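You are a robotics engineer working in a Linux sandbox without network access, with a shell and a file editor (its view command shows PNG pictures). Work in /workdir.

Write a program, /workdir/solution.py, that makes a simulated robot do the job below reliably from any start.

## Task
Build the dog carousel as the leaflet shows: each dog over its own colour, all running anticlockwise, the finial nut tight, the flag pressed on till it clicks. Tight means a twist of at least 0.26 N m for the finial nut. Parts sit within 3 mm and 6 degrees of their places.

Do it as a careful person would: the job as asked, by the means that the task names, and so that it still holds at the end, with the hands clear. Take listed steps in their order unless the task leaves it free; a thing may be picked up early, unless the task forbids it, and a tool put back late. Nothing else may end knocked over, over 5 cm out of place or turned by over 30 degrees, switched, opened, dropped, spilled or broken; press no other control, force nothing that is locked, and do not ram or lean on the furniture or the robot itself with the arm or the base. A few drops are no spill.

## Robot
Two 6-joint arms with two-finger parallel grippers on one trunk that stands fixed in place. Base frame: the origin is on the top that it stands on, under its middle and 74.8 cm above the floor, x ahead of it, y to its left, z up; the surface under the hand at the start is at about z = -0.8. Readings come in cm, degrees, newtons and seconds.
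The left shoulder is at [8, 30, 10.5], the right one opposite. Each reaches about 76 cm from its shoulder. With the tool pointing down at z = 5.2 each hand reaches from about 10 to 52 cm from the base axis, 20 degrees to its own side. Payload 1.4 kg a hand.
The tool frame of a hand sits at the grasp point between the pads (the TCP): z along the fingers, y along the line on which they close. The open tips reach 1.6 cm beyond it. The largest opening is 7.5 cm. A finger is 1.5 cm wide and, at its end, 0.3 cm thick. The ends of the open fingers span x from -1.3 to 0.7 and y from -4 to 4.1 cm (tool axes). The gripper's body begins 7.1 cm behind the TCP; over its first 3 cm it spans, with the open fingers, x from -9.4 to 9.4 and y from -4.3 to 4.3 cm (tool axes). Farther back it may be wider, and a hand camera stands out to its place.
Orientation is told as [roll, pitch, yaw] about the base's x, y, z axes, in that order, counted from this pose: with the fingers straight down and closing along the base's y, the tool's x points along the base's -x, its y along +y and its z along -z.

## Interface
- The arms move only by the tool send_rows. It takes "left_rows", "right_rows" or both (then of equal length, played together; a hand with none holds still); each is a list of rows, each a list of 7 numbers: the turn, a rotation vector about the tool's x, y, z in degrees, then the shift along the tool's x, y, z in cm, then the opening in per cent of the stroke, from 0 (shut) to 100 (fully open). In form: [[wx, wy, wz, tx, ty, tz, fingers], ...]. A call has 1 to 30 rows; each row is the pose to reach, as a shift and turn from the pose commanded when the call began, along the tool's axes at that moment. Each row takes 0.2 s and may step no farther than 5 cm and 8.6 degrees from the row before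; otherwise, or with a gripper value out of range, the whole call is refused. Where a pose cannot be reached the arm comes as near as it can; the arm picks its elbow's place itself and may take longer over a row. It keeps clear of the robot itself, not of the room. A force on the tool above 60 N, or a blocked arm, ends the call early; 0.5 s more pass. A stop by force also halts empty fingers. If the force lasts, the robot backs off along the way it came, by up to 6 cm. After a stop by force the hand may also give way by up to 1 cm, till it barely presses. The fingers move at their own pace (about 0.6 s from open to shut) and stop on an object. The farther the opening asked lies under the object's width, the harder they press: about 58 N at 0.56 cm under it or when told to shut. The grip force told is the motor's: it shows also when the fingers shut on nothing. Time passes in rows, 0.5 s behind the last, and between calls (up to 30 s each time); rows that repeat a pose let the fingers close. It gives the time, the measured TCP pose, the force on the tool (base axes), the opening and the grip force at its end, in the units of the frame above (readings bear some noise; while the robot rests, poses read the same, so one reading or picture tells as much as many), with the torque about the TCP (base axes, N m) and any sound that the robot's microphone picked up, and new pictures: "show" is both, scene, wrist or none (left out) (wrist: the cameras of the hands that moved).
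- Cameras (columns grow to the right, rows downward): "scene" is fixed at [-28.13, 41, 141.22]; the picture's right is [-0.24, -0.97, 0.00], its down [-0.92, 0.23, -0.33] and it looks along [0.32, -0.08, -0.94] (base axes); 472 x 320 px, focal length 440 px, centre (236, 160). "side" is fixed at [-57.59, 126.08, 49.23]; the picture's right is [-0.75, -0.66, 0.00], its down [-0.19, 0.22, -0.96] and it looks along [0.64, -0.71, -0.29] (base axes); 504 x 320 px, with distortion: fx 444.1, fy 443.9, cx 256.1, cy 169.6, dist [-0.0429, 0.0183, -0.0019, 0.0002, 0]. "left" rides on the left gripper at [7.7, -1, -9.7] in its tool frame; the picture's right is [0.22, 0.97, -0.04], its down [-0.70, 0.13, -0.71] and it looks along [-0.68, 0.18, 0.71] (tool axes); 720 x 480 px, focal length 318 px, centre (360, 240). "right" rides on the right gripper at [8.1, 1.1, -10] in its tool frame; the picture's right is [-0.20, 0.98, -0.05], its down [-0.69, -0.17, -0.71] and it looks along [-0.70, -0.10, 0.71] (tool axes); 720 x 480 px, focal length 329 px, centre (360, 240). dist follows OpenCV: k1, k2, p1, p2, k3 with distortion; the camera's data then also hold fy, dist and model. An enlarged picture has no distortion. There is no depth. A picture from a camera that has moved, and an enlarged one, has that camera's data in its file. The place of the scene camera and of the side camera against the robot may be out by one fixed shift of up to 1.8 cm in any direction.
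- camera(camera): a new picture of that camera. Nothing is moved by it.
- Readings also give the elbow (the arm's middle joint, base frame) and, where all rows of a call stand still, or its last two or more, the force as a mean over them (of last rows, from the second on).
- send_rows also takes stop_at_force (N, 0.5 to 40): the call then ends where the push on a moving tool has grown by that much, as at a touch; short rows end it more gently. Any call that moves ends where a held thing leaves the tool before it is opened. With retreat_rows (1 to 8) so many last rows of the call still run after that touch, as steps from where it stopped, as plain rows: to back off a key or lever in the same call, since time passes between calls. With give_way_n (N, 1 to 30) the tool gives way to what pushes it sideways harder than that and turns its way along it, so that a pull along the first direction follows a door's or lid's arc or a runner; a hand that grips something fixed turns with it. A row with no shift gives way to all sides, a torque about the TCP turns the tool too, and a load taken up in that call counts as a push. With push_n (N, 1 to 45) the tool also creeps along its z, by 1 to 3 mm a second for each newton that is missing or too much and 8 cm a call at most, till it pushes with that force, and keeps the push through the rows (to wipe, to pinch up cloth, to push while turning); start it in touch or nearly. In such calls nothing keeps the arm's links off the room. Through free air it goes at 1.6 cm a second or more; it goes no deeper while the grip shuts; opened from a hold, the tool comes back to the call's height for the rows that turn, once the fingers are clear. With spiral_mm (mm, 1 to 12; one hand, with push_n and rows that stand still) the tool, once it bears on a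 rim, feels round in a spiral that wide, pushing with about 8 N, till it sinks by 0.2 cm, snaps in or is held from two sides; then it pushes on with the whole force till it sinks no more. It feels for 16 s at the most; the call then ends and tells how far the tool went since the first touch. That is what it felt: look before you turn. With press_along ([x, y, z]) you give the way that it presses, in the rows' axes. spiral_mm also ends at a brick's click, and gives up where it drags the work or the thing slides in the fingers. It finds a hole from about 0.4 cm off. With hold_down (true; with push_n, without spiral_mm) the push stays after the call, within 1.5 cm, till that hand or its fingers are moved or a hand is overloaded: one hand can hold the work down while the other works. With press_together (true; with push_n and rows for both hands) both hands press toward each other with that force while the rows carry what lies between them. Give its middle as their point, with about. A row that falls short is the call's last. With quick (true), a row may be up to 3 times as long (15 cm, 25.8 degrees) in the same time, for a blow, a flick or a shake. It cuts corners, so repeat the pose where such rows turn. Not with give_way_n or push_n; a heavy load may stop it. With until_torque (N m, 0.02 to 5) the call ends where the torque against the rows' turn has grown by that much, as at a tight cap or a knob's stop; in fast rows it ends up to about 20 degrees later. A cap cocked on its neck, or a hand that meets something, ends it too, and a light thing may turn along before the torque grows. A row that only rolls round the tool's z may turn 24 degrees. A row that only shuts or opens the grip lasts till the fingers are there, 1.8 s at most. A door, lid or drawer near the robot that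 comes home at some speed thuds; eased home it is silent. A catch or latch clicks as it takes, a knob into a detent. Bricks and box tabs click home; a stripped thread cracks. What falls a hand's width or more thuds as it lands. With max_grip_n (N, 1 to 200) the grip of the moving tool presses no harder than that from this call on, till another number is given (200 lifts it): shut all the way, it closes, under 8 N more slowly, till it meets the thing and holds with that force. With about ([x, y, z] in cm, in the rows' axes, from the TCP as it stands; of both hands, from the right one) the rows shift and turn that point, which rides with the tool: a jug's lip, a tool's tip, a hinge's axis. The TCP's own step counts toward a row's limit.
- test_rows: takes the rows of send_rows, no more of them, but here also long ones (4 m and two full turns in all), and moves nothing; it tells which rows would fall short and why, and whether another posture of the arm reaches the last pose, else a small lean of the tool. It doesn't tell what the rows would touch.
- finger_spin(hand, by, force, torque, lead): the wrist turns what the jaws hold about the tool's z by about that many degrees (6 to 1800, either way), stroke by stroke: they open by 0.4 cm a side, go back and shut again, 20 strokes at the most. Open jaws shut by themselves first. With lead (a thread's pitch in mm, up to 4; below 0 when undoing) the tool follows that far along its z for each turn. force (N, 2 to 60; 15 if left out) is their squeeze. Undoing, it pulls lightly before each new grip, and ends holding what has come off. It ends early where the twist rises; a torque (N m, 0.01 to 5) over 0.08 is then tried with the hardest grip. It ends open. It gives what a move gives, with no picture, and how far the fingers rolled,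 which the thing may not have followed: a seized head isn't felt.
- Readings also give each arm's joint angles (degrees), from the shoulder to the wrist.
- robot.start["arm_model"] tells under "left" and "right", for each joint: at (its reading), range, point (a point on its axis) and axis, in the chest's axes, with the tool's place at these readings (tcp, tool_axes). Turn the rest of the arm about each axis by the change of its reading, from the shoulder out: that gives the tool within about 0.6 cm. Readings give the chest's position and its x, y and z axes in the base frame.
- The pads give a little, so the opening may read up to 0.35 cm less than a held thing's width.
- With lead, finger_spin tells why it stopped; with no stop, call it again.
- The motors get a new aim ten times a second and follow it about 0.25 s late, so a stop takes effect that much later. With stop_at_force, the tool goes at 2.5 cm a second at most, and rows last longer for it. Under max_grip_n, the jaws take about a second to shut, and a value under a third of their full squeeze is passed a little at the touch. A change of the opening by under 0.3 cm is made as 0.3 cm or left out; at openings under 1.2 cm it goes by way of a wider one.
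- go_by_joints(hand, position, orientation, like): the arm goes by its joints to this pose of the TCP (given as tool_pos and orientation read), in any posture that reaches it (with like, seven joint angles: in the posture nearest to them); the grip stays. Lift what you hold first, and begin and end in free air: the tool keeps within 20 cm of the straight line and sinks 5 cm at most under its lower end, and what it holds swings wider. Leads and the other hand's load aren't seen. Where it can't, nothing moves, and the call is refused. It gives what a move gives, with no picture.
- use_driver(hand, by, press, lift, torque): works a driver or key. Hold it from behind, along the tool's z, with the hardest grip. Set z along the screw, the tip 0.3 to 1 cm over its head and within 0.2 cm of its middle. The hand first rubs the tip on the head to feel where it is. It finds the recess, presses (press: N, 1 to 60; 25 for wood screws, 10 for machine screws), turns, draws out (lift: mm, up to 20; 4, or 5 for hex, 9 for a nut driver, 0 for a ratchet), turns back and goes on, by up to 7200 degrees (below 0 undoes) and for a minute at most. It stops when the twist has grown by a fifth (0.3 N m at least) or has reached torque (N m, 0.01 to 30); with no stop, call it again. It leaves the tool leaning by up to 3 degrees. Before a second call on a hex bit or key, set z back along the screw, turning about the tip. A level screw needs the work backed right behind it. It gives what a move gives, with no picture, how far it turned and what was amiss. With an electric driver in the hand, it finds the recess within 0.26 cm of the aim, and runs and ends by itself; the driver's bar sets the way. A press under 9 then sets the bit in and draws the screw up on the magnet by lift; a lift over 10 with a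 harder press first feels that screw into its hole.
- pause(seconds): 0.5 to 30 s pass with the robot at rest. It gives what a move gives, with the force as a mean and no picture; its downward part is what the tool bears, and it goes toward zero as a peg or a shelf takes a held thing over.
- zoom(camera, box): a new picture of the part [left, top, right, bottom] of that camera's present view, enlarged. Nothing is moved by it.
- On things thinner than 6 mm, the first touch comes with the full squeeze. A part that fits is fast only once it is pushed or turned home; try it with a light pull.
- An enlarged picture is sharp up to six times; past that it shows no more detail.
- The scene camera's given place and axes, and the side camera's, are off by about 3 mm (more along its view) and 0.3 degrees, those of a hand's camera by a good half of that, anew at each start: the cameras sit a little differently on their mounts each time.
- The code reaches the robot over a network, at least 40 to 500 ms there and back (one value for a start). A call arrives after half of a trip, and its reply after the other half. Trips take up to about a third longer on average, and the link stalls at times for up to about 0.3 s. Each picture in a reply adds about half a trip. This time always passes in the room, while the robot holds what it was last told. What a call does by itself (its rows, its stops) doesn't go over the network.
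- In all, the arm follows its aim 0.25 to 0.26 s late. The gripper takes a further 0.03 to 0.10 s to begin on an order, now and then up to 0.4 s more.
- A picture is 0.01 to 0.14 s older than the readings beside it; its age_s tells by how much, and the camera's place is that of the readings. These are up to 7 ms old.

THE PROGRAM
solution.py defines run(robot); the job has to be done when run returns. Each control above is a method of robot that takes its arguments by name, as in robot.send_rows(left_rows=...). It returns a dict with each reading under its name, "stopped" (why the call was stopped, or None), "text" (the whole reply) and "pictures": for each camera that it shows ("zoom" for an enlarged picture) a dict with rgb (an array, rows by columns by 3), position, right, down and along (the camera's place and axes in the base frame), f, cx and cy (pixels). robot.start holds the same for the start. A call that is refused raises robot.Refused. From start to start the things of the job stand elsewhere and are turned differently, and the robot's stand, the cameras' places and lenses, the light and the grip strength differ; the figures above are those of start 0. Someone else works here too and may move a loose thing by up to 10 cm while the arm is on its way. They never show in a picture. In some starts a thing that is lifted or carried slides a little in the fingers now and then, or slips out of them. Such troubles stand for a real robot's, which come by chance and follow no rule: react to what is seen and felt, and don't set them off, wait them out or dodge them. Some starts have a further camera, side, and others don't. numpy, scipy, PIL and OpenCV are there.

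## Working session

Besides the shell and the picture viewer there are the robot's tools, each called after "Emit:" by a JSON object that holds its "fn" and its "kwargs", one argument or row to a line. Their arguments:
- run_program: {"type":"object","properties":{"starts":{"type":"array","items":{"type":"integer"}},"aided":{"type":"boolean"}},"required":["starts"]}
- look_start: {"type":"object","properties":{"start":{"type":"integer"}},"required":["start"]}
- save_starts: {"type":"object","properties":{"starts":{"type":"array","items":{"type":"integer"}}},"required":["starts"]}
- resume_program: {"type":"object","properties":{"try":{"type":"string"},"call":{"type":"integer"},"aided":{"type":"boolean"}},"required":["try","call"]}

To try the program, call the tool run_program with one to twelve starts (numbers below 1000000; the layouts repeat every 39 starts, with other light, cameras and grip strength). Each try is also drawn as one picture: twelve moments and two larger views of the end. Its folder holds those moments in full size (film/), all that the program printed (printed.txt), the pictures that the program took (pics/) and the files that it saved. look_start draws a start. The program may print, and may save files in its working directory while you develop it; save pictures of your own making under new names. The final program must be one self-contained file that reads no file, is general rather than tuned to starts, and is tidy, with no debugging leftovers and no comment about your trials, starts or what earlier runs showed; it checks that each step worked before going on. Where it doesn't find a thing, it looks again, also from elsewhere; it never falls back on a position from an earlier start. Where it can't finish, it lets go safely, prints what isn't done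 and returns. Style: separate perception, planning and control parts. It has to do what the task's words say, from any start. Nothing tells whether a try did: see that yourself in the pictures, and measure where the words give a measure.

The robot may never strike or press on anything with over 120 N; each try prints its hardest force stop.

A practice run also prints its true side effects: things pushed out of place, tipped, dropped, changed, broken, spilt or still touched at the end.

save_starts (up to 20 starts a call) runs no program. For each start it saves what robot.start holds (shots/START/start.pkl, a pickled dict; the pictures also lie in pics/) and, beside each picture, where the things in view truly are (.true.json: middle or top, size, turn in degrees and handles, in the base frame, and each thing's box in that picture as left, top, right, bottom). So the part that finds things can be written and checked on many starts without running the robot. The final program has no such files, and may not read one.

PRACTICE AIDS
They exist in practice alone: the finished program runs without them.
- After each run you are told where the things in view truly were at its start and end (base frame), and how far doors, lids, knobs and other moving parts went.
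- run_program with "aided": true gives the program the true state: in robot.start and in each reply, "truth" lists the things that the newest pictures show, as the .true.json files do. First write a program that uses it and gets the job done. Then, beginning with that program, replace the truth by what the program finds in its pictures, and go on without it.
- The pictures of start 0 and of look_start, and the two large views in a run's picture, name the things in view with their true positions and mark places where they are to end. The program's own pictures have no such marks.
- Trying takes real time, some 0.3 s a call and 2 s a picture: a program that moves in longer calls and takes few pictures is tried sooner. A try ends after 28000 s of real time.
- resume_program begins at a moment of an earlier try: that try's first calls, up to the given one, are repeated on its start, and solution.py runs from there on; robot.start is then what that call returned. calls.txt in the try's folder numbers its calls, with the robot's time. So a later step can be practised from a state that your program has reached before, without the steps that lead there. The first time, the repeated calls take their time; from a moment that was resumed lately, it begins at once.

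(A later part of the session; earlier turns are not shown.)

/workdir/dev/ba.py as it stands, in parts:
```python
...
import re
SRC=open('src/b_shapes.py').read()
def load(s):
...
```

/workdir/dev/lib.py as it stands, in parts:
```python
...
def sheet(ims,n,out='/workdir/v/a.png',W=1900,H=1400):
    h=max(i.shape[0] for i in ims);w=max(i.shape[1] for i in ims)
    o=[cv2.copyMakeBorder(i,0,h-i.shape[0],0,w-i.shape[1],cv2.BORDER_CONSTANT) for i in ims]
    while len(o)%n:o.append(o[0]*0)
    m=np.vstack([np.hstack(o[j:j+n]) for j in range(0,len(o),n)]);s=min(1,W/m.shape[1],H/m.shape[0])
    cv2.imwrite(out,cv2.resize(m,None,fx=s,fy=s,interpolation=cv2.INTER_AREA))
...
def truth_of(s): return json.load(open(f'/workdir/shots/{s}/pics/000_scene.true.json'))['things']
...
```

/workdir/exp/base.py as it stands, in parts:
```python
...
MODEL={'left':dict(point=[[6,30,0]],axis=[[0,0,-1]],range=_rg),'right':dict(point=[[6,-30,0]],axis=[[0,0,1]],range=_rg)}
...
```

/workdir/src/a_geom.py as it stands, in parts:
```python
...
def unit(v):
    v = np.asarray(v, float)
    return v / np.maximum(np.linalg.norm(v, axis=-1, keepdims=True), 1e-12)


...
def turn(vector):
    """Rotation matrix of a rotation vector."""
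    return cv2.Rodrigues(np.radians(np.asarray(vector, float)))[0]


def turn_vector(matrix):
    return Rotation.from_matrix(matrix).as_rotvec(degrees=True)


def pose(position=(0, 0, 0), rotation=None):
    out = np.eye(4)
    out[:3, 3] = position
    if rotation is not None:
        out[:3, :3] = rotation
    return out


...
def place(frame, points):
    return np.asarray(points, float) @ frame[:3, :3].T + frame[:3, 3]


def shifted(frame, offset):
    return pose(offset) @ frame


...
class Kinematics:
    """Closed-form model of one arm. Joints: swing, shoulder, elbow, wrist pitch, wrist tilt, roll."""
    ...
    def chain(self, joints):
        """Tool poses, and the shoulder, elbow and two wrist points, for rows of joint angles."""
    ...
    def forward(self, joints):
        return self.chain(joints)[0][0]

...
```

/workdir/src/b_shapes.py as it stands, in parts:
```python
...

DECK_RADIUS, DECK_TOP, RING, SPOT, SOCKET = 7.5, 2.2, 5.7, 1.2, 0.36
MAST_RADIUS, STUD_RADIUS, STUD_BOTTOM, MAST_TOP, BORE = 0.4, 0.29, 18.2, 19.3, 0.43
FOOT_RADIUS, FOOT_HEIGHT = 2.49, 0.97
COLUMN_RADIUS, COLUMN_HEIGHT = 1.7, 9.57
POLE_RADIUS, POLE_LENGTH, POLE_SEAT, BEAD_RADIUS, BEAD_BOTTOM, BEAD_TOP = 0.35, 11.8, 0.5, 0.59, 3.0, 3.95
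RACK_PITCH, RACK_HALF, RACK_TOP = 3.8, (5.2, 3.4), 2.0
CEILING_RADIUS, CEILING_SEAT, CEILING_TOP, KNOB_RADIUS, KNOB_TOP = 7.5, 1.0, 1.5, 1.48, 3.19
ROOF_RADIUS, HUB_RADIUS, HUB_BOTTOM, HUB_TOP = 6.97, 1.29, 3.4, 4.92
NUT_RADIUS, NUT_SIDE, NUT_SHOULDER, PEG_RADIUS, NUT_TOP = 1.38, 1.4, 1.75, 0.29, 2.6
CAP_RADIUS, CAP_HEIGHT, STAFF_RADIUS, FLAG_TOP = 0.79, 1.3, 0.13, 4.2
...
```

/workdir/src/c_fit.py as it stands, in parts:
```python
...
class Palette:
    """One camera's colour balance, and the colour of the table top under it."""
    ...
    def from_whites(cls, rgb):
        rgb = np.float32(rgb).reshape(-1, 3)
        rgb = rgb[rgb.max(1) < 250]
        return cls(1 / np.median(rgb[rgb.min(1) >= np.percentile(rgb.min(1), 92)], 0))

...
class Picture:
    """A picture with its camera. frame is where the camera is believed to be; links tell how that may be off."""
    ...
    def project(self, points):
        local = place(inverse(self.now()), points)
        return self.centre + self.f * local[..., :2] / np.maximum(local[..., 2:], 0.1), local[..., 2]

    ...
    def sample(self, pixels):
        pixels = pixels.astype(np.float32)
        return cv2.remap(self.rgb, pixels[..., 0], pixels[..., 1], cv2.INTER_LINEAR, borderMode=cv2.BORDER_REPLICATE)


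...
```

```bash
cd /workdir && cat exp/base.py exp/e4.py dev/lib.py dev/u2.py dev/u3.py
```

```text
import pickle,time
DOWN=np.diag([-1,1,-1.])
LOG=[]
def strip(r):
    return {k:v for k,v in r.items() if k not in('scene','left','right','side','zoom')}
class XArm:
    def __init__(s,robot,h):
        s.r=robot;s.h=h;s.K=Kinematics(MODEL[h]);s.last=robot.start;s.cmd=s.meas();s.open=100
    def meas(s):
        return pose(s.last[s.h+'_tool_pos'],Rotation.from_euler('xyz',s.last[s.h+'_orientation'],degrees=True).as_matrix()@DOWN)
    def note(s,tag,r):
        s.last=r;LOG.append(dict(tag=tag,hand=s.h,cmd=s.cmd.copy(),r=strip(r),wall=time.time()))
        if r['stopped']:print(tag,'STOP',r['stopped'])
        return r
    def jump(s,T,tag='jump'):
        r=s.r.go_by_joints(hand=s.h,position=T[:3,3].tolist(),orientation=Rotation.from_matrix(T[:3,:3]@DOWN).as_euler('xyz',degrees=True).tolist())
        s.cmd=T.copy();return s.note(tag,r)
    def rows(s,Ts,tag='rows',**kw):
        for i in range(0,len(Ts),30):
            rows=[]
            for T in Ts[i:i+30]:
                D=inverse(s.cmd)@T;rows.append([*turn_vector(D[:3,:3]).tolist(),*D[:3,3].tolist(),s.open])
            r=s.r.send_rows(**{s.h+'_rows':rows},**kw);s.cmd=T.copy();s.note(tag,r)
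        return r
    def line(s,T,tag='line',step=3,**kw):
        d,a=gap(s.cmd,T);n=int(max(d/step,a/7,0))+1
        return s.rows([blend(s.cmd,T,(i+1)/n) for i in range(n)],tag,**kw)
    def jline(s,T,tag='jline'):
        a,b=s.K.joints(s.cmd),s.K.joints(T);n=1
        while True:
            Ts=[s.cmd]+list(s.K.chain(a+np.linspace(0,1,n+1)[1:,None]*(b-a))[0])
            if all(gap(p,q)[0]<4 and gap(p,q)[1]<8 for p,q in zip(Ts,Ts[1:])):break
            n+=1
        return s.rows(Ts[1:],tag)
def leanpose(K,p,lean,roll=0,side=0):
    b=bearing(np.array(p)-K.base)
    return pose(p,turn([0,0,b])@turn([0,-lean,0])@turn([side,0,0])@DOWN@turn([0,0,roll]))
def proj(c,P):
    d=np.asarray(P,float)-c['position'];return np.stack([c['cx']+c['f']*(d@c['right'])/(d@c['along']),c['cy']+c['f']*(d@c['down'])/(d@c['along'])],-1)
def zoomat(robot,name,cam,P,rad,tag='zoom'):
    u=proj(cam,P);h=rad*cam['f']/((np.asarray(P)-cam['position'])@cam['along']);H,W=cam['rgb'].shape[:2]
    h=min(max(h,H/12),H/2);w=h*W/H
    u=np.clip(u,[w,h],[W-w,H-h])
    r=robot.zoom(camera=name,box=[float(v) for v in(u[0]-w,u[1]-h,u[0]+w,u[1]+h)])
    LOG.append(dict(tag=tag,hand=name,r=strip(r),wall=time.time()));return r['pictures']['zoom']
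def shot(robot,name,tag='shot'):
    r=robot.camera(camera=name);LOG.append(dict(tag=tag,hand=name,r=strip(r),wall=time.time()));return r['pictures'][name]
_rg=[[-148.0, 173.0], [-88.0, 118.0], [0.0, 0.0], [2.0, 175.0], [-88.0, 88.0], [2.0, 178.0], [-118.0, 118.0]]
MODEL={'left':dict(point=[[6,30,0]],axis=[[0,0,-1]],range=_rg),'right':dict(point=[[6,-30,0]],axis=[[0,0,1]],range=_rg)}
def run(robot):
    t=time.time()
    try: main(robot)
    finally:
        pickle.dump(LOG,open('log.pkl','wb'));print('wall',time.time()-t)
def truth_blocks(truth,skip=()):
    B=[Block.post(pose([0,0,0]),6,-1,6),Block.post(pose([0,0,0]),3,0,100)]
    for s in(-1,1):
        B+=[Block(pose([6,30*s,0]),[4.5,10.5,1.5]),Block.post(pose([6,30*s,0]),5.5,0,11)]
    B.append(Block(pose([28,-30,22]),[25,9,20]))
    for i,t in enumerate(truth):
        if i in skip: continue
        c=t['centre'];z0,z1=t['foot_top_z'];F=pose([c[0],c[1],0])
        if 'deck' in t['name']: B+=[Block.post(F,t['size'][0]/2,z0,z0+2.2),Block.post(F,.45,z0,z1)]
        elif 'pole' in t['name']: B+=[Block.post(F,.6,z0,z1),Block.post(F,2.8,z0,z0+2)]
        else: B.append(Block.post(F,t['size'][0]/2,z0,z1))
    return B
def cam_in_tool(A):
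    c=A.r.start['pictures'][A.h];T=pose(A.r.start[A.h+'_tool_pos'],Rotation.from_euler('xyz',A.r.start[A.h+'_orientation'],degrees=True).as_matrix()@DOWN)
    return inverse(T)@pose(c['position'],np.stack([c['right'],c['down'],c['along']],1))
def travel(A,S,T):
    p=S.path(A.K.joints(A.cmd),A.K.joints(T))
    if p is None: print('no path');return False
    for q in p[1:]: A.jline(A.K.forward(q),'travel')
    return True
def lookpose(A,S,C,target,eye,rng,spread=1.0,n=3000,need=2):
    e=np.array(eye,float)+rng.normal(size=(n,3))*spread;v=unit(np.array(target)-e)
    a=unit(np.cross(v,rng.normal(size=(n,3))));W=np.stack([a,np.cross(v,a),v],-1)
    w=unit(np.stack([rng.uniform(-.5,.5,n),rng.uniform(-.4,-.25,n),np.ones(n)],1));b=unit(np.cross([0,1.,0],w));L=np.stack([b,np.cross(w,b),w],-1)
    T=np.tile(np.eye(4),(n,1,1));T[:,:3,:3]=W@L.transpose(0,2,1);T[:,:3,3]=e;T=T@inverse(C)
    q,m=A.K.solve(T);ok=np.flatnonzero(m>4)
    if not len(ok):return None
    cl=S.clearance(q[ok]);ok=ok[cl>need]
    if not len(ok):return None
    cost=np.linalg.norm(e[ok]-eye,axis=1)+0.02*np.abs(q[ok,4]-90)+0.005*np.abs(q[ok,5])
    return T[ok[np.argmin(cost)]]
def main(robot):
    tr=robot.start['truth'];rng=np.random.default_rng(1);z0=tr[0]['foot_top_z'][0]
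    arms={h:XArm(robot,h) for h in('left','right')};S={};C={}
    B=truth_blocks(tr);del B[6]
    B.append(Block(pose([76,0,5]),[15,100,12]))
    park=np.array([-110,-10,100,60,90,0.])
    def go(A,q,w=3.5):
        p=S[A.h].path(A.K.joints(A.cmd),q,w,40) or S[A.h].path(A.K.joints(A.cmd),q,2.5,100)
        if p is None: print('no path');return False
        Ts=[]
        for a,b in zip(p,p[1:]):
            n=1
            while True:
                t=list(A.K.chain(a+np.linspace(0,1,n+1)[:,None]*(b-a))[0])
                if all(gap(x,y)[0]<4.5 and gap(x,y)[1]<8 for x,y in zip(t,t[1:])):break
                n+=1
            Ts+=t[1:]
        A.rows(Ts+[Ts[-1]],'travel');return True
    for h,A in arms.items():
        C[h]=cam_in_tool(A);S[h]=Space(Body(A.K,C[h][:3,3]),B,z0+2.5,7.5)
        A.jump(shifted(A.cmd,[0,0,1.5]));go(A,park)
    c=shot(robot,'scene','scene');H,W=c['rgb'].shape[:2]
    for j in range(3):
        for i in range(3):
            r=robot.zoom(camera='scene',box=[W*i/3,H*j/3,W*(i+1)/3,H*(j+1)/3]);LOG.append(dict(tag='tile',r=strip(r)))
    for t in tr:
        if 'pole' not in t['name']: zoomat(robot,'scene',c,t['centre'],max(t['size'])*.62)
    zoomat(robot,'scene',c,np.mean([t['centre'] for t in tr if 'pole' in t['name']] or [tr[0]['centre']],0),9)
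    for h,n in(('left',44),('right',14)):
        A=arms[h];K=A.K;Q=[]
        for k in range(n*8):
            t=tr[0] if k%3==0 else tr[rng.integers(len(tr))]
            p=np.array(t['centre']);p[2]=z0+(rng.uniform(1,14) if t is tr[0] else 1.5)
            e=unit(heading(bearing(K.base-p)+rng.uniform(-110,110))+UP*rng.uniform(.5,1.8))*rng.uniform(17,26)
            T=lookpose(A,S[h],C[h],p,p+e,rng,1.5,n=1500,need=3.8)
            if T is not None:Q.append(K.joints(T))
            if len(Q)==n:break
        while Q:
            q=Q.pop(int(np.argmin([np.abs((x-K.joints(A.cmd))*[2,2,2,1,1,.5]).max() for x in Q])))
            if go(A,q,3.5): shot(robot,h,'look')
        if h=='left':
            p=np.array(tr[0]['centre']);p[2]=z0+2
            T=lookpose(A,S[h],C[h],p,p+unit(heading(bearing(K.base-p))+UP*.9)*22,rng,2,n=6000,need=3.8)
            if T is not None and go(A,K.joints(T),3.5):
                for k in range(12):
                    A.rows([K.forward(K.joints(T)+rng.choice([-1,1],6)*rng.uniform(.6,1.1,6))]*2,'small');shot(robot,h,'near')
        go(A,park)
import glob,sys,os,json
for _f in sorted(glob.glob('/workdir/src/*.py')): exec(compile(open(_f).read(),_f,'exec'))
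exec(open('/workdir/exp/base.py').read().replace('def run(','def xrun('))
np.set_printoptions(precision=2,suppress=True,linewidth=200)
def kind_of(n):
    for k in('deck','foot','column','ceiling','roof','pole','nut','flag')+DOGS:
        if k in n.split(): return k
def truth_figs(tr,kinds=None):
    s=(tr[0]['size'][0]+tr[0]['size'][2])/(15+19.3)
    return [Figure(kind_of(t['name']),pose([*t['centre'][:2],t['foot_top_z'][0]])@spin(t['yaw']),s,fitted=kinds is None or kind_of(t['name']) in kinds) for t in tr]
def reading(r,h='left'):
    return pose(r[h+'_tool_pos'],Rotation.from_euler('xyz',r[h+'_orientation'],degrees=True).as_matrix()@DOWN)
def draw(p,figs,k=1,text=''):
    im=np.clip(p.rgb[...,::-1]*150/p.level,0,255).astype(np.uint8);im=cv2.resize(im,None,fx=k,fy=k,interpolation=cv2.INTER_CUBIC)
    e=Edges(p,figs)
    if len(e.owner):
        u=p.project(e.points())[0];m,st=e.search(u,4)
        for a,b,c in zip(u,m,st):
            cv2.circle(im,tuple(np.round(((a+.5)*k-.5)*16).astype(int)),16,(0,255,0) if abs(b)<1.5 and c>.2 else (0,0,255) if c>.2 else (255,0,255),-1,cv2.LINE_AA,4)
    cv2.putText(im,text,(4,16),0,.55,(0,255,255),1)
    return im
def sheet(ims,n,out='/workdir/v/a.png',W=1900,H=1400):
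    h=max(i.shape[0] for i in ims);w=max(i.shape[1] for i in ims)
    o=[cv2.copyMakeBorder(i,0,h-i.shape[0],0,w-i.shape[1],cv2.BORDER_CONSTANT) for i in ims]
    while len(o)%n:o.append(o[0]*0)
    m=np.vstack([np.hstack(o[j:j+n]) for j in range(0,len(o),n)]);s=min(1,W/m.shape[1],H/m.shape[0])
    cv2.imwrite(out,cv2.resize(m,None,fx=s,fy=s,interpolation=cv2.INTER_AREA))
def rect(ps,F,s,xr,zr,S,y=0,g=.5):
    xx,zz=np.meshgrid(np.arange(xr[0],xr[1],1/S),np.arange(zr[1],zr[0],-1/S))
    im=np.zeros(xx.shape+(3,),np.uint8)
    for p in ps:
        u=p.project(place(F,np.stack([xx,0*xx+y,zz],-1)*s))[0];m=p.shows(u,0)
        im[m]=np.clip(255*(p.sample(u)[...,::-1]/255)**.75,0,255)[m]
    for x in np.arange(np.ceil(xr[0]/g)*g,xr[1],g):
        for z in np.arange(np.ceil(zr[0]/g)*g,zr[1],g):
            cv2.circle(im,(int(round((x-xr[0])*S)),int(round((zr[1]-z)*S))),2 if x%1==0 and z%1==0 else 1,(255,255,0),-1)
            if x==0 and z%1==0: cv2.putText(im,f'{z:g}',(0,int((zr[1]-z)*S)+4),0,.45,(0,0,0),1)
        if x%1==0: cv2.putText(im,f'{x:g}',(int((x-xr[0])*S)-6,12),0,.45,(0,0,0),1)
    return im
def truth_of(s): return json.load(open(f'/workdir/shots/{s}/pics/000_scene.true.json'))['things']
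def truth_figs(tr,kinds=None):
    s=(tr[0]['size'][0]+tr[0]['size'][2])/(15+19.3);out=[]
    for t in tr:
        k=kind_of(t['name']);F=pose([*t['centre'][:2],t['foot_top_z'][0]])@spin(t['yaw']-90*(k=='deck'))
        if k in DOGS:F=F@pose([-.17*s,0,0])
        if k!='flag':out.append(Figure(k,F,s,fitted=kinds is None or k in kinds))
    return out
def paint_samples(p,figs,step=4):
    g=np.stack(np.meshgrid(np.arange(2,p.size[0],step),np.arange(2,p.size[1],step)),-1)
    _,pa,ow=cast(figs,p.now()[:3,3],p.rays(g.reshape(-1,2)));lab=(ow*100+pa).reshape(g.shape[:2])
    ok=ndimage.minimum_filter(lab,3)==ndimage.maximum_filter(lab,3)
    return {(figs[l//100].kind if l>=0 else '',list(PAINT)[l%100] if l>=0 else 'table'):p.rgb[g[...,1],g[...,0]][ok&(lab==l)] for l in np.unique(lab[ok])}
exec(open('dev/lib.py').read())
def twist(A,B): return np.r_[turn_vector(A[:3,:3]@B[:3,:3].T),A[:3,3]-B[:3,3]]
def jac(f,x):
    T=f(x);return T,np.stack([twist(f(x+1e-3*e),T)/1e-3 for e in np.eye(len(x))],1)
for s in map(int,sys.argv[1:]):
    L=pickle.load(open(f'runs/013_start{s}/log.pkl','rb'));tr=truth_of(s);figs=truth_figs(tr)
    sc=[e['r']['pictures']['scene'] for e in L if e['tag']=='scene'][0];spal=Palette.from_whites(sc['rgb'])
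    g=figs[0].frame[:3,3]+np.array([r*heading(a) for r in range(9,24,2) for a in range(90,271,6)])
    def tablecol(p):
        u,d=p.project(g);c=p.sample(u[p.shows(u)&(d>3)][None])[0] if (p.shows(u)&(d>3)).any() else np.zeros((0,3));return c[c.max(1)>.55*p.level]
    spal.table=np.median(tablecol(Picture(sc,spal)),0);ims=[];out={}
    for h in('left','right'):
        if h=='right' and s in(1,3): continue
        K=Kinematics(MODEL[h]);V=[]
        for e in L:
            if e.get('hand')==h and 'cmd' in e: T=reading(e['r'],h);cmd=e['cmd']
            if e.get('hand')==h and e['tag'] in('look','near'): V.append((T,cmd,e['r']['pictures'][h],e['tag']))
        c=np.vstack([tablecol(Picture(v[2],Palette())) for v in V]);pal=Palette(spal.table/np.median(c/c.sum(1,keepdims=True),0),spal.table)
        x=np.zeros(12);P=np.diag([1.5,1.5,1.5,4,4,5,.8,.8,.8,.3,.3,.3])**2
        for ps in(0,1):
          o=[]
          order=sorted(V[:44],key=lambda v:-len(Edges(Picture(v[2],pal),figs[:1]).owner))[:8] if ps==0 else V
          for T,cmd,d,tag in order:
            q=K.joints(T);W,J=jac(lambda x:shifted(K.forward(q+x[:6])@pose(x[9:]),x[6:9]),x)
            N=np.diag([.5]*3+[.3]*3)**2;root=np.linalg.cholesky(J@P@J.T+N);lk=Link(W[:3,3],root)
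            H=hand_spheres([8,0,-10])[:-16];H[:,1]+=H[:,4]*3.75;H=np.c_[place(W,H[:,:3]),H[:,3]+.25]
            p=Picture(d,pal,W@inverse(T)@Picture.told(d),[lk])
            for f in figs:f.fitted=f.kind!='pole'
            Fit([p],figs).explore(rounds=3 if ps else 5,count=500 if ps else 1500).refine((10,6,4))
            W2=lk.motion()@W;lk2=Link(W2[:3,3],[3,3,3,1.5,1.5,1.5]);H[:,:3]=place(lk.motion(),H[:,:3])
            p=Picture(d,pal,p.now(),[lk2],H);F=Fit([p],figs).refine((4,3,2.5))
            fo,ex=sum(f.found for f in figs),sum(f.expected for f in figs);M=lk2.motion()@W2
            I=F.information/np.outer(lk2.spread.diagonal(),lk2.spread.diagonal())
            if fo>80 and fo>.55*ex:
                R=np.linalg.inv(I+1e-3*np.eye(6))+N;G=P@J.T@np.linalg.inv(J@P@J.T+R);x=x+G@twist(M,W);P=P-G@J@P
                o.append((q,K.joints(cmd),M,I,tag))
            if ps and len(ims)<12 and h=='left' and (fo<=.55*ex or len(o)%7==0):ims.append(draw(p,figs,text=f'{fo}/{ex}'))
        print(s,h,pal.gain,len(o),len(V),x);out[h]=(o,inverse(T)@Picture.told(d))
    pickle.dump(out,open(f'dev/cal{s}.pkl','wb'));sheet(ims,4,f'v/c{s}.png')
exec(open('dev/lib.py').read())
def survey(run,s):
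    L=pickle.load(open(f'runs/0{run}_start{s}/log.pkl','rb'));tr=truth_of(s);t0=time.time()
    sc=[e['r']['pictures']['scene'] for e in L if e['tag']=='scene'][0];pal=Palette.from_whites(sc['rgb'])
    p=Picture(stitched(sc,[e['r']['pictures']['zoom'] for e in L if e['tag']=='tile'],3),pal);z=tr[0]['foot_top_z'][0]
    S=Search(p,z,(5,-40),(65,85));deck=S.deck(.97,.03)
    if deck is None: print(s,'no deck');return p,[],S
    c=deck.now()[:3,3];g=c+np.array([r*heading(a) for r in range(9,24,2) for a in range(90,271,6)]);col=p.sample(p.project(g)[0][None])[0]
    pal.table=np.median(col[hue_of(col)[1]>.15],0)
    S=Search(p,z,c[:2]-[55,55],c[:2]+[30,55]);S.take([deck]);k=deck.size();figs=[deck];T=truth_figs(tr);off=c-T[0].frame[:3,3];msg=f'{s} s {k:.3f}/{T[0].scale:.3f} {deck.support():.2f} t{time.time()-t0:.1f}'
    for kind in('ceiling','roof','column','rack','foot')+DOGS+('nut','flag'):
        f=S.rack(k,list(range(6))) if kind=='rack' else S.part(kind,k)
        if f is None: msg+=f' {kind.upper()}?';continue
        fs=rack_figures(f.now(),k,[],range(6)) if kind=='rack' else [f];S.take(fs);figs+=fs
        t=[x for x in T if x.kind==fs[-1].kind];msg+=f' {kind[:3]}{f.support():.1f}/{getattr(f,"merit",0):.1f}'
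        if t:
            d,a=min(gap(shifted(fs[-1].now(),-off),x.frame) for x in t)
            if d>.6 or (kind in DOGS and a>6): msg+=f'[{d:.1f},{a:.0f}]'
    print(msg,'%.1fs'%(time.time()-t0));return p,figs,S
if __name__=='__main__':
  ims=[]
  for a in sys.argv[2:]:
    run,s=map(int,a.split(':'));p,figs,S=survey(run,s);im=draw(p,figs,text=a) if figs else np.uint8(p.rgb)
    im[cv2.morphologyEx(S.print_mask,cv2.MORPH_GRADIENT,disc(2))>0]=(255,0,0);ims.append(im)
    pickle.dump([(f.kind,f.now(),f.size()) for f in figs],open(f'dev/sv{s}.pkl','wb'))
  sheet(ims,2,sys.argv[1],H=2000)
```

View /workdir/start0/pics/000_scene.png

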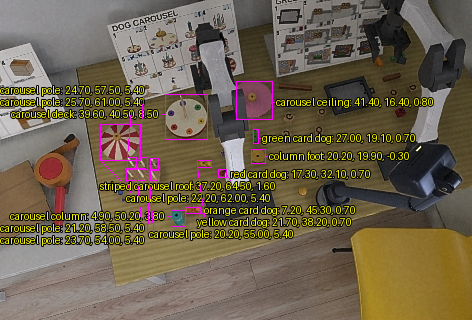

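```bash
cd /workdir && export OMP_NUM_THREADS=1 && python3 - <<'E'
import re
s=open('src/b_shapes.py').read()
s=s.replace("7.5, 2.2, 5.7, 1.2, 0.36","7.5, 2.17, 5.7, 1.2, 0.36").replace("2.49, 0.97","2.49, 0.95").replace("(5.2, 3.4), 2.0","(5.2, 3.3), 2.0").replace("1.38, 1.4, 1.75, 0.29, 2.6","1.38, 1.37, 1.68, 0.29, 2.6")
open('src/b_shapes.py','w').write(s)
E
(python3 dev/u2.py 1 3 6 > /tmp/o1 &  python3 dev/u2.py 9 11 31 > /tmp/o2; wait); cat /tmp/o1 /tmp/o2
```

```text
1 left [1.01 1.05 0.94] 54 56 [-0.65 -0.17 -0.1  -4.72 -2.08  1.49 -2.04  0.09 -0.11 -0.09 -0.23 -0.26]
3 left [0.92 1.   1.08] 54 56 [-0.59 -0.22 -0.14 -2.63 -2.59  1.68 -1.21  0.41 -0.14 -0.15 -0.09 -0.06]
6 left [0.85 0.99 1.16] 55 55 [-0.62  0.34 -0.11 -5.33 -1.45 -2.77 -2.38  0.07  0.21 -0.05 -0.08 -0.33]
6 right [0.94 1.04 1.02] 14 14 [ 0.24  0.13  0.21  4.85  1.75 -0.17  1.75  0.03 -0.43 -0.12 -0.1  -0.02]
9 left [0.98 1.02 1.01] 53 56 [ 0.76  0.24 -0.28  0.21  1.97 -4.35 -0.03 -0.37 -0.2  -0.08  0.1  -0.12]
9 right [1.03 0.96 1.01] 14 14 [ 0.13  1.82 -1.06  3.6   1.73 -3.36  0.82  0.16  0.03 -0.01 -0.   -0.  ]
11 left [0.97 1.02 1.01] 56 56 [-0.69  0.44 -1.13  3.48  0.32  2.15  0.64 -0.23 -0.85 -0.1  -0.1  -0.16]
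11 right [0.98 1.03 1.  ] 14 14 [-0.85  0.4  -0.45 -1.05 -2.1   0.41 -0.79 -0.18 -0.36 -0.26 -0.06  0.12]
31 left [0.98 1.04 0.98] 55 55 [-0.41  0.08  0.17  0.11 -0.27  6.23 -0.1   0.38 -0.23  0.15 -0.22 -0.27]
31 right [0.99 1.06 0.95] 13 14 [ 0.13  0.24  0.21 -0.04  0.71 -0.3  -0.02  0.1  -0.13 -0.22  0.01 -0.12]
```

View /workdir/v/c6.png

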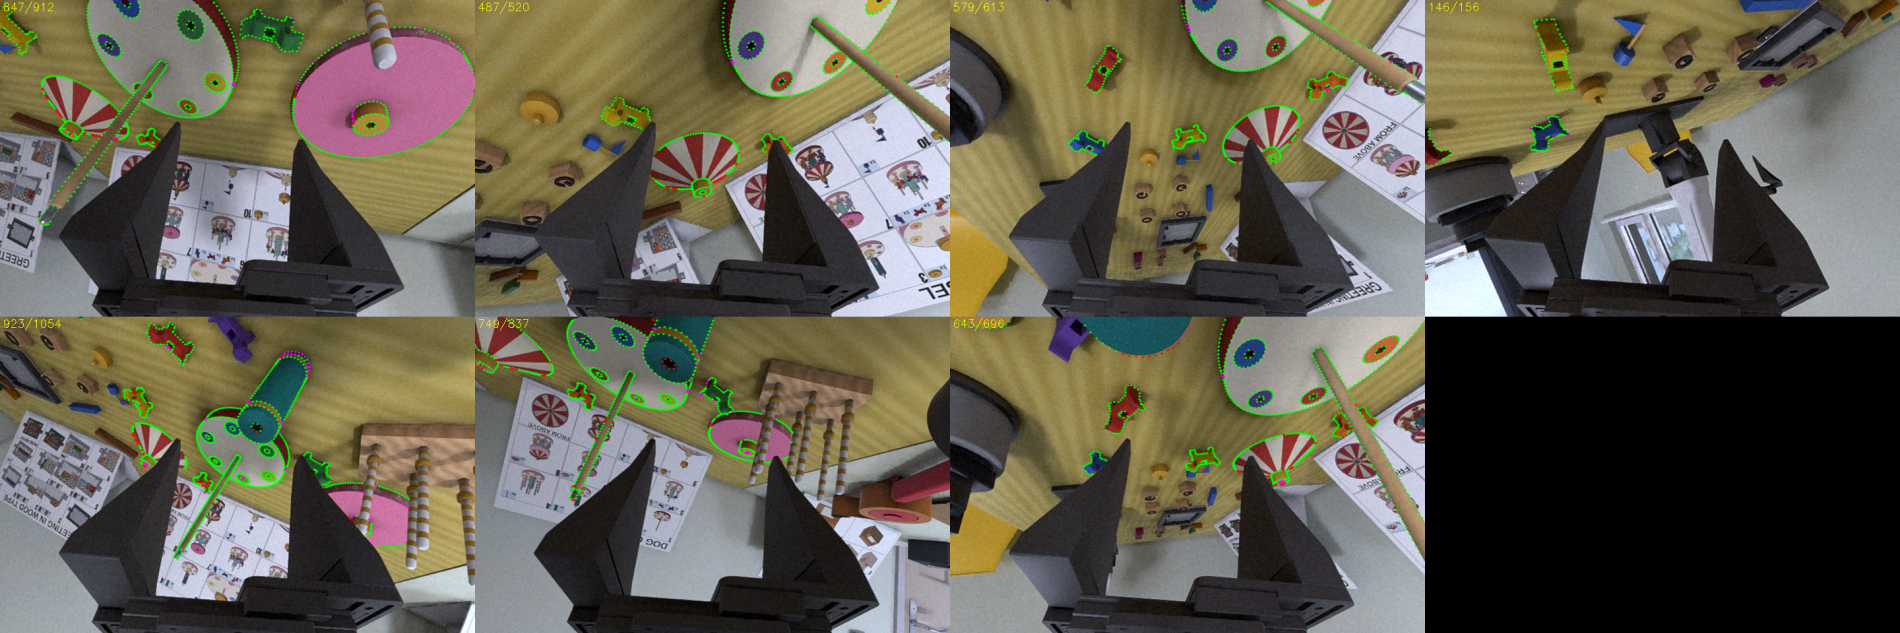

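```bash
cd /workdir && export OMP_NUM_THREADS=1 && cat > dev/u4.py <<'E'
exec(open('dev/lib.py').read())
def twist(A,B): return np.r_[turn_vector(A[:3,:3]@B[:3,:3].T),A[:3,3]-B[:3,3]]
def loads(K,q):
    T,P=K.chain(q);sh,el,wr,ce=P[0];tip=place(T[0],[-4,0,-9])
    out=unit((sh-K.base)*[1,1,0]);r=lambda p:p@out
    m=[(0.8,(sh+el)/2),(1.0,(el+wr)/2),(0.8,ce),(0.8,tip)]
    return np.array([sum(a*(r(p)-r(sh)) for a,p in m),sum(a*(r(p)-r(el)) for a,p in m[1:]),sum(a*(r(p)-r(wr)) for a,p in m[2:])])/[60,40,10]
for s in (1,3,6,9,11,31):
    o,C=pickle.load(open(f'dev/cal{s}.pkl','rb'))['left'];K=Kinematics(MODEL['left'])
    N=np.diag([.3]*3+[.12]*3)**2
    Wt=[np.linalg.cholesky(np.linalg.inv(np.linalg.inv(I+1e-3*np.eye(6))+N)).T for q,qc,M,I,t in o]
    def model(x,q,qc,qp):
        d=x[:6].copy();d[1:4]+=x[15:18]*loads(K,q);d+=x[18:24]*np.sign(q-qp);d+=x[24:30]*(q-[0,25,76,79,90,0])/100
        return shifted(K.forward(q+d)@pose(x[9:12],turn(x[12:15])),x[6:9])
    for name,pr in(('basic',[2,2,2,5,5,5,2,2,2,.3,.3,.3]+[0]*18),('+camrot',[2,2,2,5,5,5,2,2,2,.3,.3,.3,.5,.5,.5]+[0]*15),('+sag',[2,2,2,5,5,5,2,2,2,.3,.3,.3,.5,.5,.5,1,1,1]+[0]*12),('+lash',[2,2,2,5,5,5,2,2,2,.3,.3,.3,.5,.5,.5,1,1,1]+[.5]*6+[0]*6),('+gain',[2,2,2,5,5,5,2,2,2,.3,.3,.3,.5,.5,.5,1,1,1]+[.5]*6+[2]*6)):
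        pr=np.array(pr,float)
        def tw(z): return np.array([twist(M,model(z*pr,q,qc,o[i-1][0])) for i,(q,qc,M,I,t) in enumerate(o)])
        r=optimize.least_squares(lambda z:np.r_[np.concatenate([w@t for w,t in zip(Wt,tw(z))]),z],np.zeros(30),loss='soft_l1',max_nfev=8)
        t=tw(r.x);print(s,name,'cost %.0f'%r.cost,'mad',1.48*np.median(np.abs(t),0))
        if name in('+sag','+gain'):print('    ',r.x*pr)
E
python3 dev/u4.py
```

```text
1 basic cost 100 mad [0.31 0.34 0.23 0.05 0.06 0.06]
1 +camrot cost 96 mad [0.37 0.24 0.2  0.06 0.07 0.05]
1 +sag cost 100 mad [0.35 0.26 0.19 0.05 0.05 0.11]
     [-0.73 -0.48 -0.14 -4.84 -1.95  1.44 -2.02  0.03  0.06 -0.1  -0.24 -0.19  0.2  -0.05  0.04  0.26  0.06  0.19  0.    0.    0.    0.    0.    0.    0.    0.    0.    0.    0.    0.  ]
1 +lash cost 89 mad [0.36 0.25 0.17 0.04 0.05 0.07]
1 +gain cost 97 mad [0.32 0.23 0.17 0.05 0.06 0.05]
     [-0.54 -0.36 -0.35 -4.43 -1.96  1.51 -2.04  0.04 -0.08 -0.07 -0.2  -0.07  0.11 -0.01  0.03  0.06 -0.09  0.08 -0.08  0.   -0.06 -0.05 -0.02 -0.02  0.27  0.34  0.29 -0.26  0.13 -0.02]
3 basic cost 50 mad [0.17 0.08 0.18 0.08 0.09 0.07]
3 +camrot cost 48 mad [0.14 0.11 0.18 0.07 0.1  0.07]
3 +sag cost 41 mad [0.12 0.09 0.18 0.08 0.09 0.04]
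     [-0.61 -0.66  0.05 -2.69 -2.59  1.68 -1.19  0.43 -0.07 -0.16 -0.09  0.03  0.04 -0.1   0.    0.28 -0.06  0.25  0.    0.    0.    0.    0.    0.    0.    0.    0.    0.    0.    0.  ]
3 +lash cost 28 mad [0.15 0.11 0.08 0.04 0.05 0.04]
3 +gain cost 26 mad [0.13 0.09 0.1  0.04 0.05 0.05]
     [-0.64 -0.18 -0.26 -2.67 -2.63  1.65 -1.21  0.4  -0.05 -0.16 -0.1   0.06  0.05 -0.09  0.01 -0.01  0.09  0.25 -0.13 -0.01 -0.   -0.   -0.06 -0.02  0.    0.64  0.07  0.01 -0.36 -0.  ]
6 basic cost 98 mad [0.2  0.18 0.22 0.13 0.08 0.05]
6 +camrot cost 95 mad [0.16 0.24 0.22 0.13 0.08 0.04]
6 +sag cost 89 mad [0.22 0.2  0.22 0.11 0.08 0.04]
     [-0.67 -0.04 -0.04 -5.21 -1.63 -2.76 -2.36  0.01  0.1  -0.06 -0.05 -0.37 -0.15  0.09  0.04  0.2  -0.07  0.28  0.    0.    0.    0.    0.    0.    0.    0.    0.    0.    0.    0.  ]
6 +lash cost 77 mad [0.2  0.21 0.11 0.07 0.06 0.07]
6 +gain cost 71 mad [0.18 0.17 0.12 0.06 0.06 0.07]
     [-0.49  0.4  -0.68 -5.16 -1.54 -2.65 -2.36  0.05  0.25 -0.04 -0.03 -0.23 -0.15  0.02  0.03 -0.09  0.38  0.32 -0.12 -0.05 -0.   -0.01 -0.06 -0.03 -0.07  0.77  0.07  0.16 -0.8  -0.09]
9 basic cost 79 mad [0.19 0.21 0.27 0.05 0.09 0.06]
9 +camrot cost 77 mad [0.17 0.27 0.28 0.05 0.09 0.06]
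9 +sag cost 69 mad [0.2  0.18 0.3  0.05 0.09 0.04]
     [ 0.7  -0.19  0.21 -0.14  2.07 -4.45 -0.01 -0.41 -0.06 -0.1   0.09 -0.07  0.2   0.04  0.02  0.28 -0.1   0.31  0.    0.    0.    0.    0.    0.    0.    0.    0.    0.    0.    0.  ]
9 +lash cost 56 mad [0.21 0.18 0.14 0.06 0.04 0.04]
9 +gain cost 50 mad [0.23 0.19 0.15 0.05 0.05 0.05]
     [ 0.78 -0.17  0.61 -0.02  2.07 -4.36  0.08 -0.4  -0.12 -0.08  0.1  -0.06  0.2   0.08  0.01  0.17 -0.36  0.31 -0.15 -0.02 -0.02 -0.01 -0.12 -0.01  0.4   0.4  -0.03 -0.35  0.26 -0.04]
11 basic cost 160 mad [0.26 0.24 0.22 0.11 0.11 0.24]
11 +camrot cost 154 mad [0.28 0.3  0.25 0.09 0.12 0.22]
11 +sag cost 140 mad [0.32 0.19 0.25 0.08 0.12 0.21]
     [-0.35 -0.01 -1.5   2.6   0.22  2.56  0.75 -0.02 -0.43 -0.1  -0.1  -0.01 -0.23  0.12 -0.    0.28  0.78  0.34  0.    0.    0.    0.    0.    0.    0.    0.    0.    0.    0.    0.  ]
11 +lash cost 132 mad [0.31 0.21 0.25 0.07 0.1  0.21]
11 +gain cost 121 mad [0.26 0.21 0.16 0.07 0.1  0.16]
     [-0.46 -0.43 -0.42  1.82  0.23  2.62  0.85 -0.05 -0.06 -0.09 -0.08 -0.03 -0.29  0.12 -0.01  0.44  0.81  0.77 -0.11  0.05  0.04 -0.03 -0.06 -0.02  0.55 -0.51 -0.24  1.6   0.13  0.  ]
31 basic cost 99 mad [0.29 0.17 0.34 0.12 0.08 0.08]
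31 +camrot cost 99 mad [0.25 0.17 0.35 0.12 0.08 0.09]
31 +sag cost 84 mad [0.25 0.19 0.37 0.1  0.1  0.07]
     [-0.34 -0.7   0.52 -0.19 -0.27  6.3   0.    0.35 -0.17  0.15 -0.24 -0.26  0.07  0.13  0.    0.46  0.01  0.34  0.    0.    0.    0.    0.    0.    0.    0.    0.    0.    0.    0.  ]
31 +lash cost 60 mad [0.24 0.22 0.21 0.04 0.05 0.05]
31 +gain cost 58 mad [0.21 0.21 0.18 0.05 0.05 0.06]
     [-0.37 -0.33  0.33 -0.11 -0.26  6.32 -0.    0.37 -0.22  0.16 -0.23 -0.26  0.07  0.15 -0.    0.21  0.06  0.25 -0.18  0.01 -0.    0.03 -0.11 -0.08  0.16  0.41 -0.06 -0.29  0.33 -0.12]
```

```bash
cd /workdir && export OMP_NUM_THREADS=1 && cat > dev/lay2.py <<'E'
exec(open('dev/lib.py').read())
ims=[]
for s in map(int,sys.argv[1:]):
    st=pickle.load(open(f'shots/{s}/start.pkl','rb'));sc=st['pictures']['scene'];p=Picture(sc,Palette.from_whites(sc['rgb']));z=truth_of(s)[0]['foot_top_z'][0]
    k=3.1;xx,yy=np.meshgrid(np.arange(85,-10,-1/k),np.arange(90,-32,-1/k),indexing='ij')
    im=np.clip(p.sample(p.project(np.stack([xx,yy,0*xx+z],-1))[0])[...,::-1]*150/p.level,0,255).astype(np.uint8).copy()
    P=lambda x,y:(int((90-y)*k),int((85-x)*k))
    for x in range(0,81,20):
        for y in range(-20,81,20): cv2.circle(im,P(x,y),1,(255,255,0),-1)
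    cv2.circle(im,P(6,30),int(30*k),(0,255,0),1)
    cv2.putText(im,str(s),(2,16),0,.6,(0,0,255),2);ims.append(im)
sheet(ims,5)
E
python3 dev/lay2.py $(seq 0 19); cp v/a.png v/b.png; python3 dev/lay2.py 20 21 22 62 $(seq 24 38)
```

```text
(no output)
```

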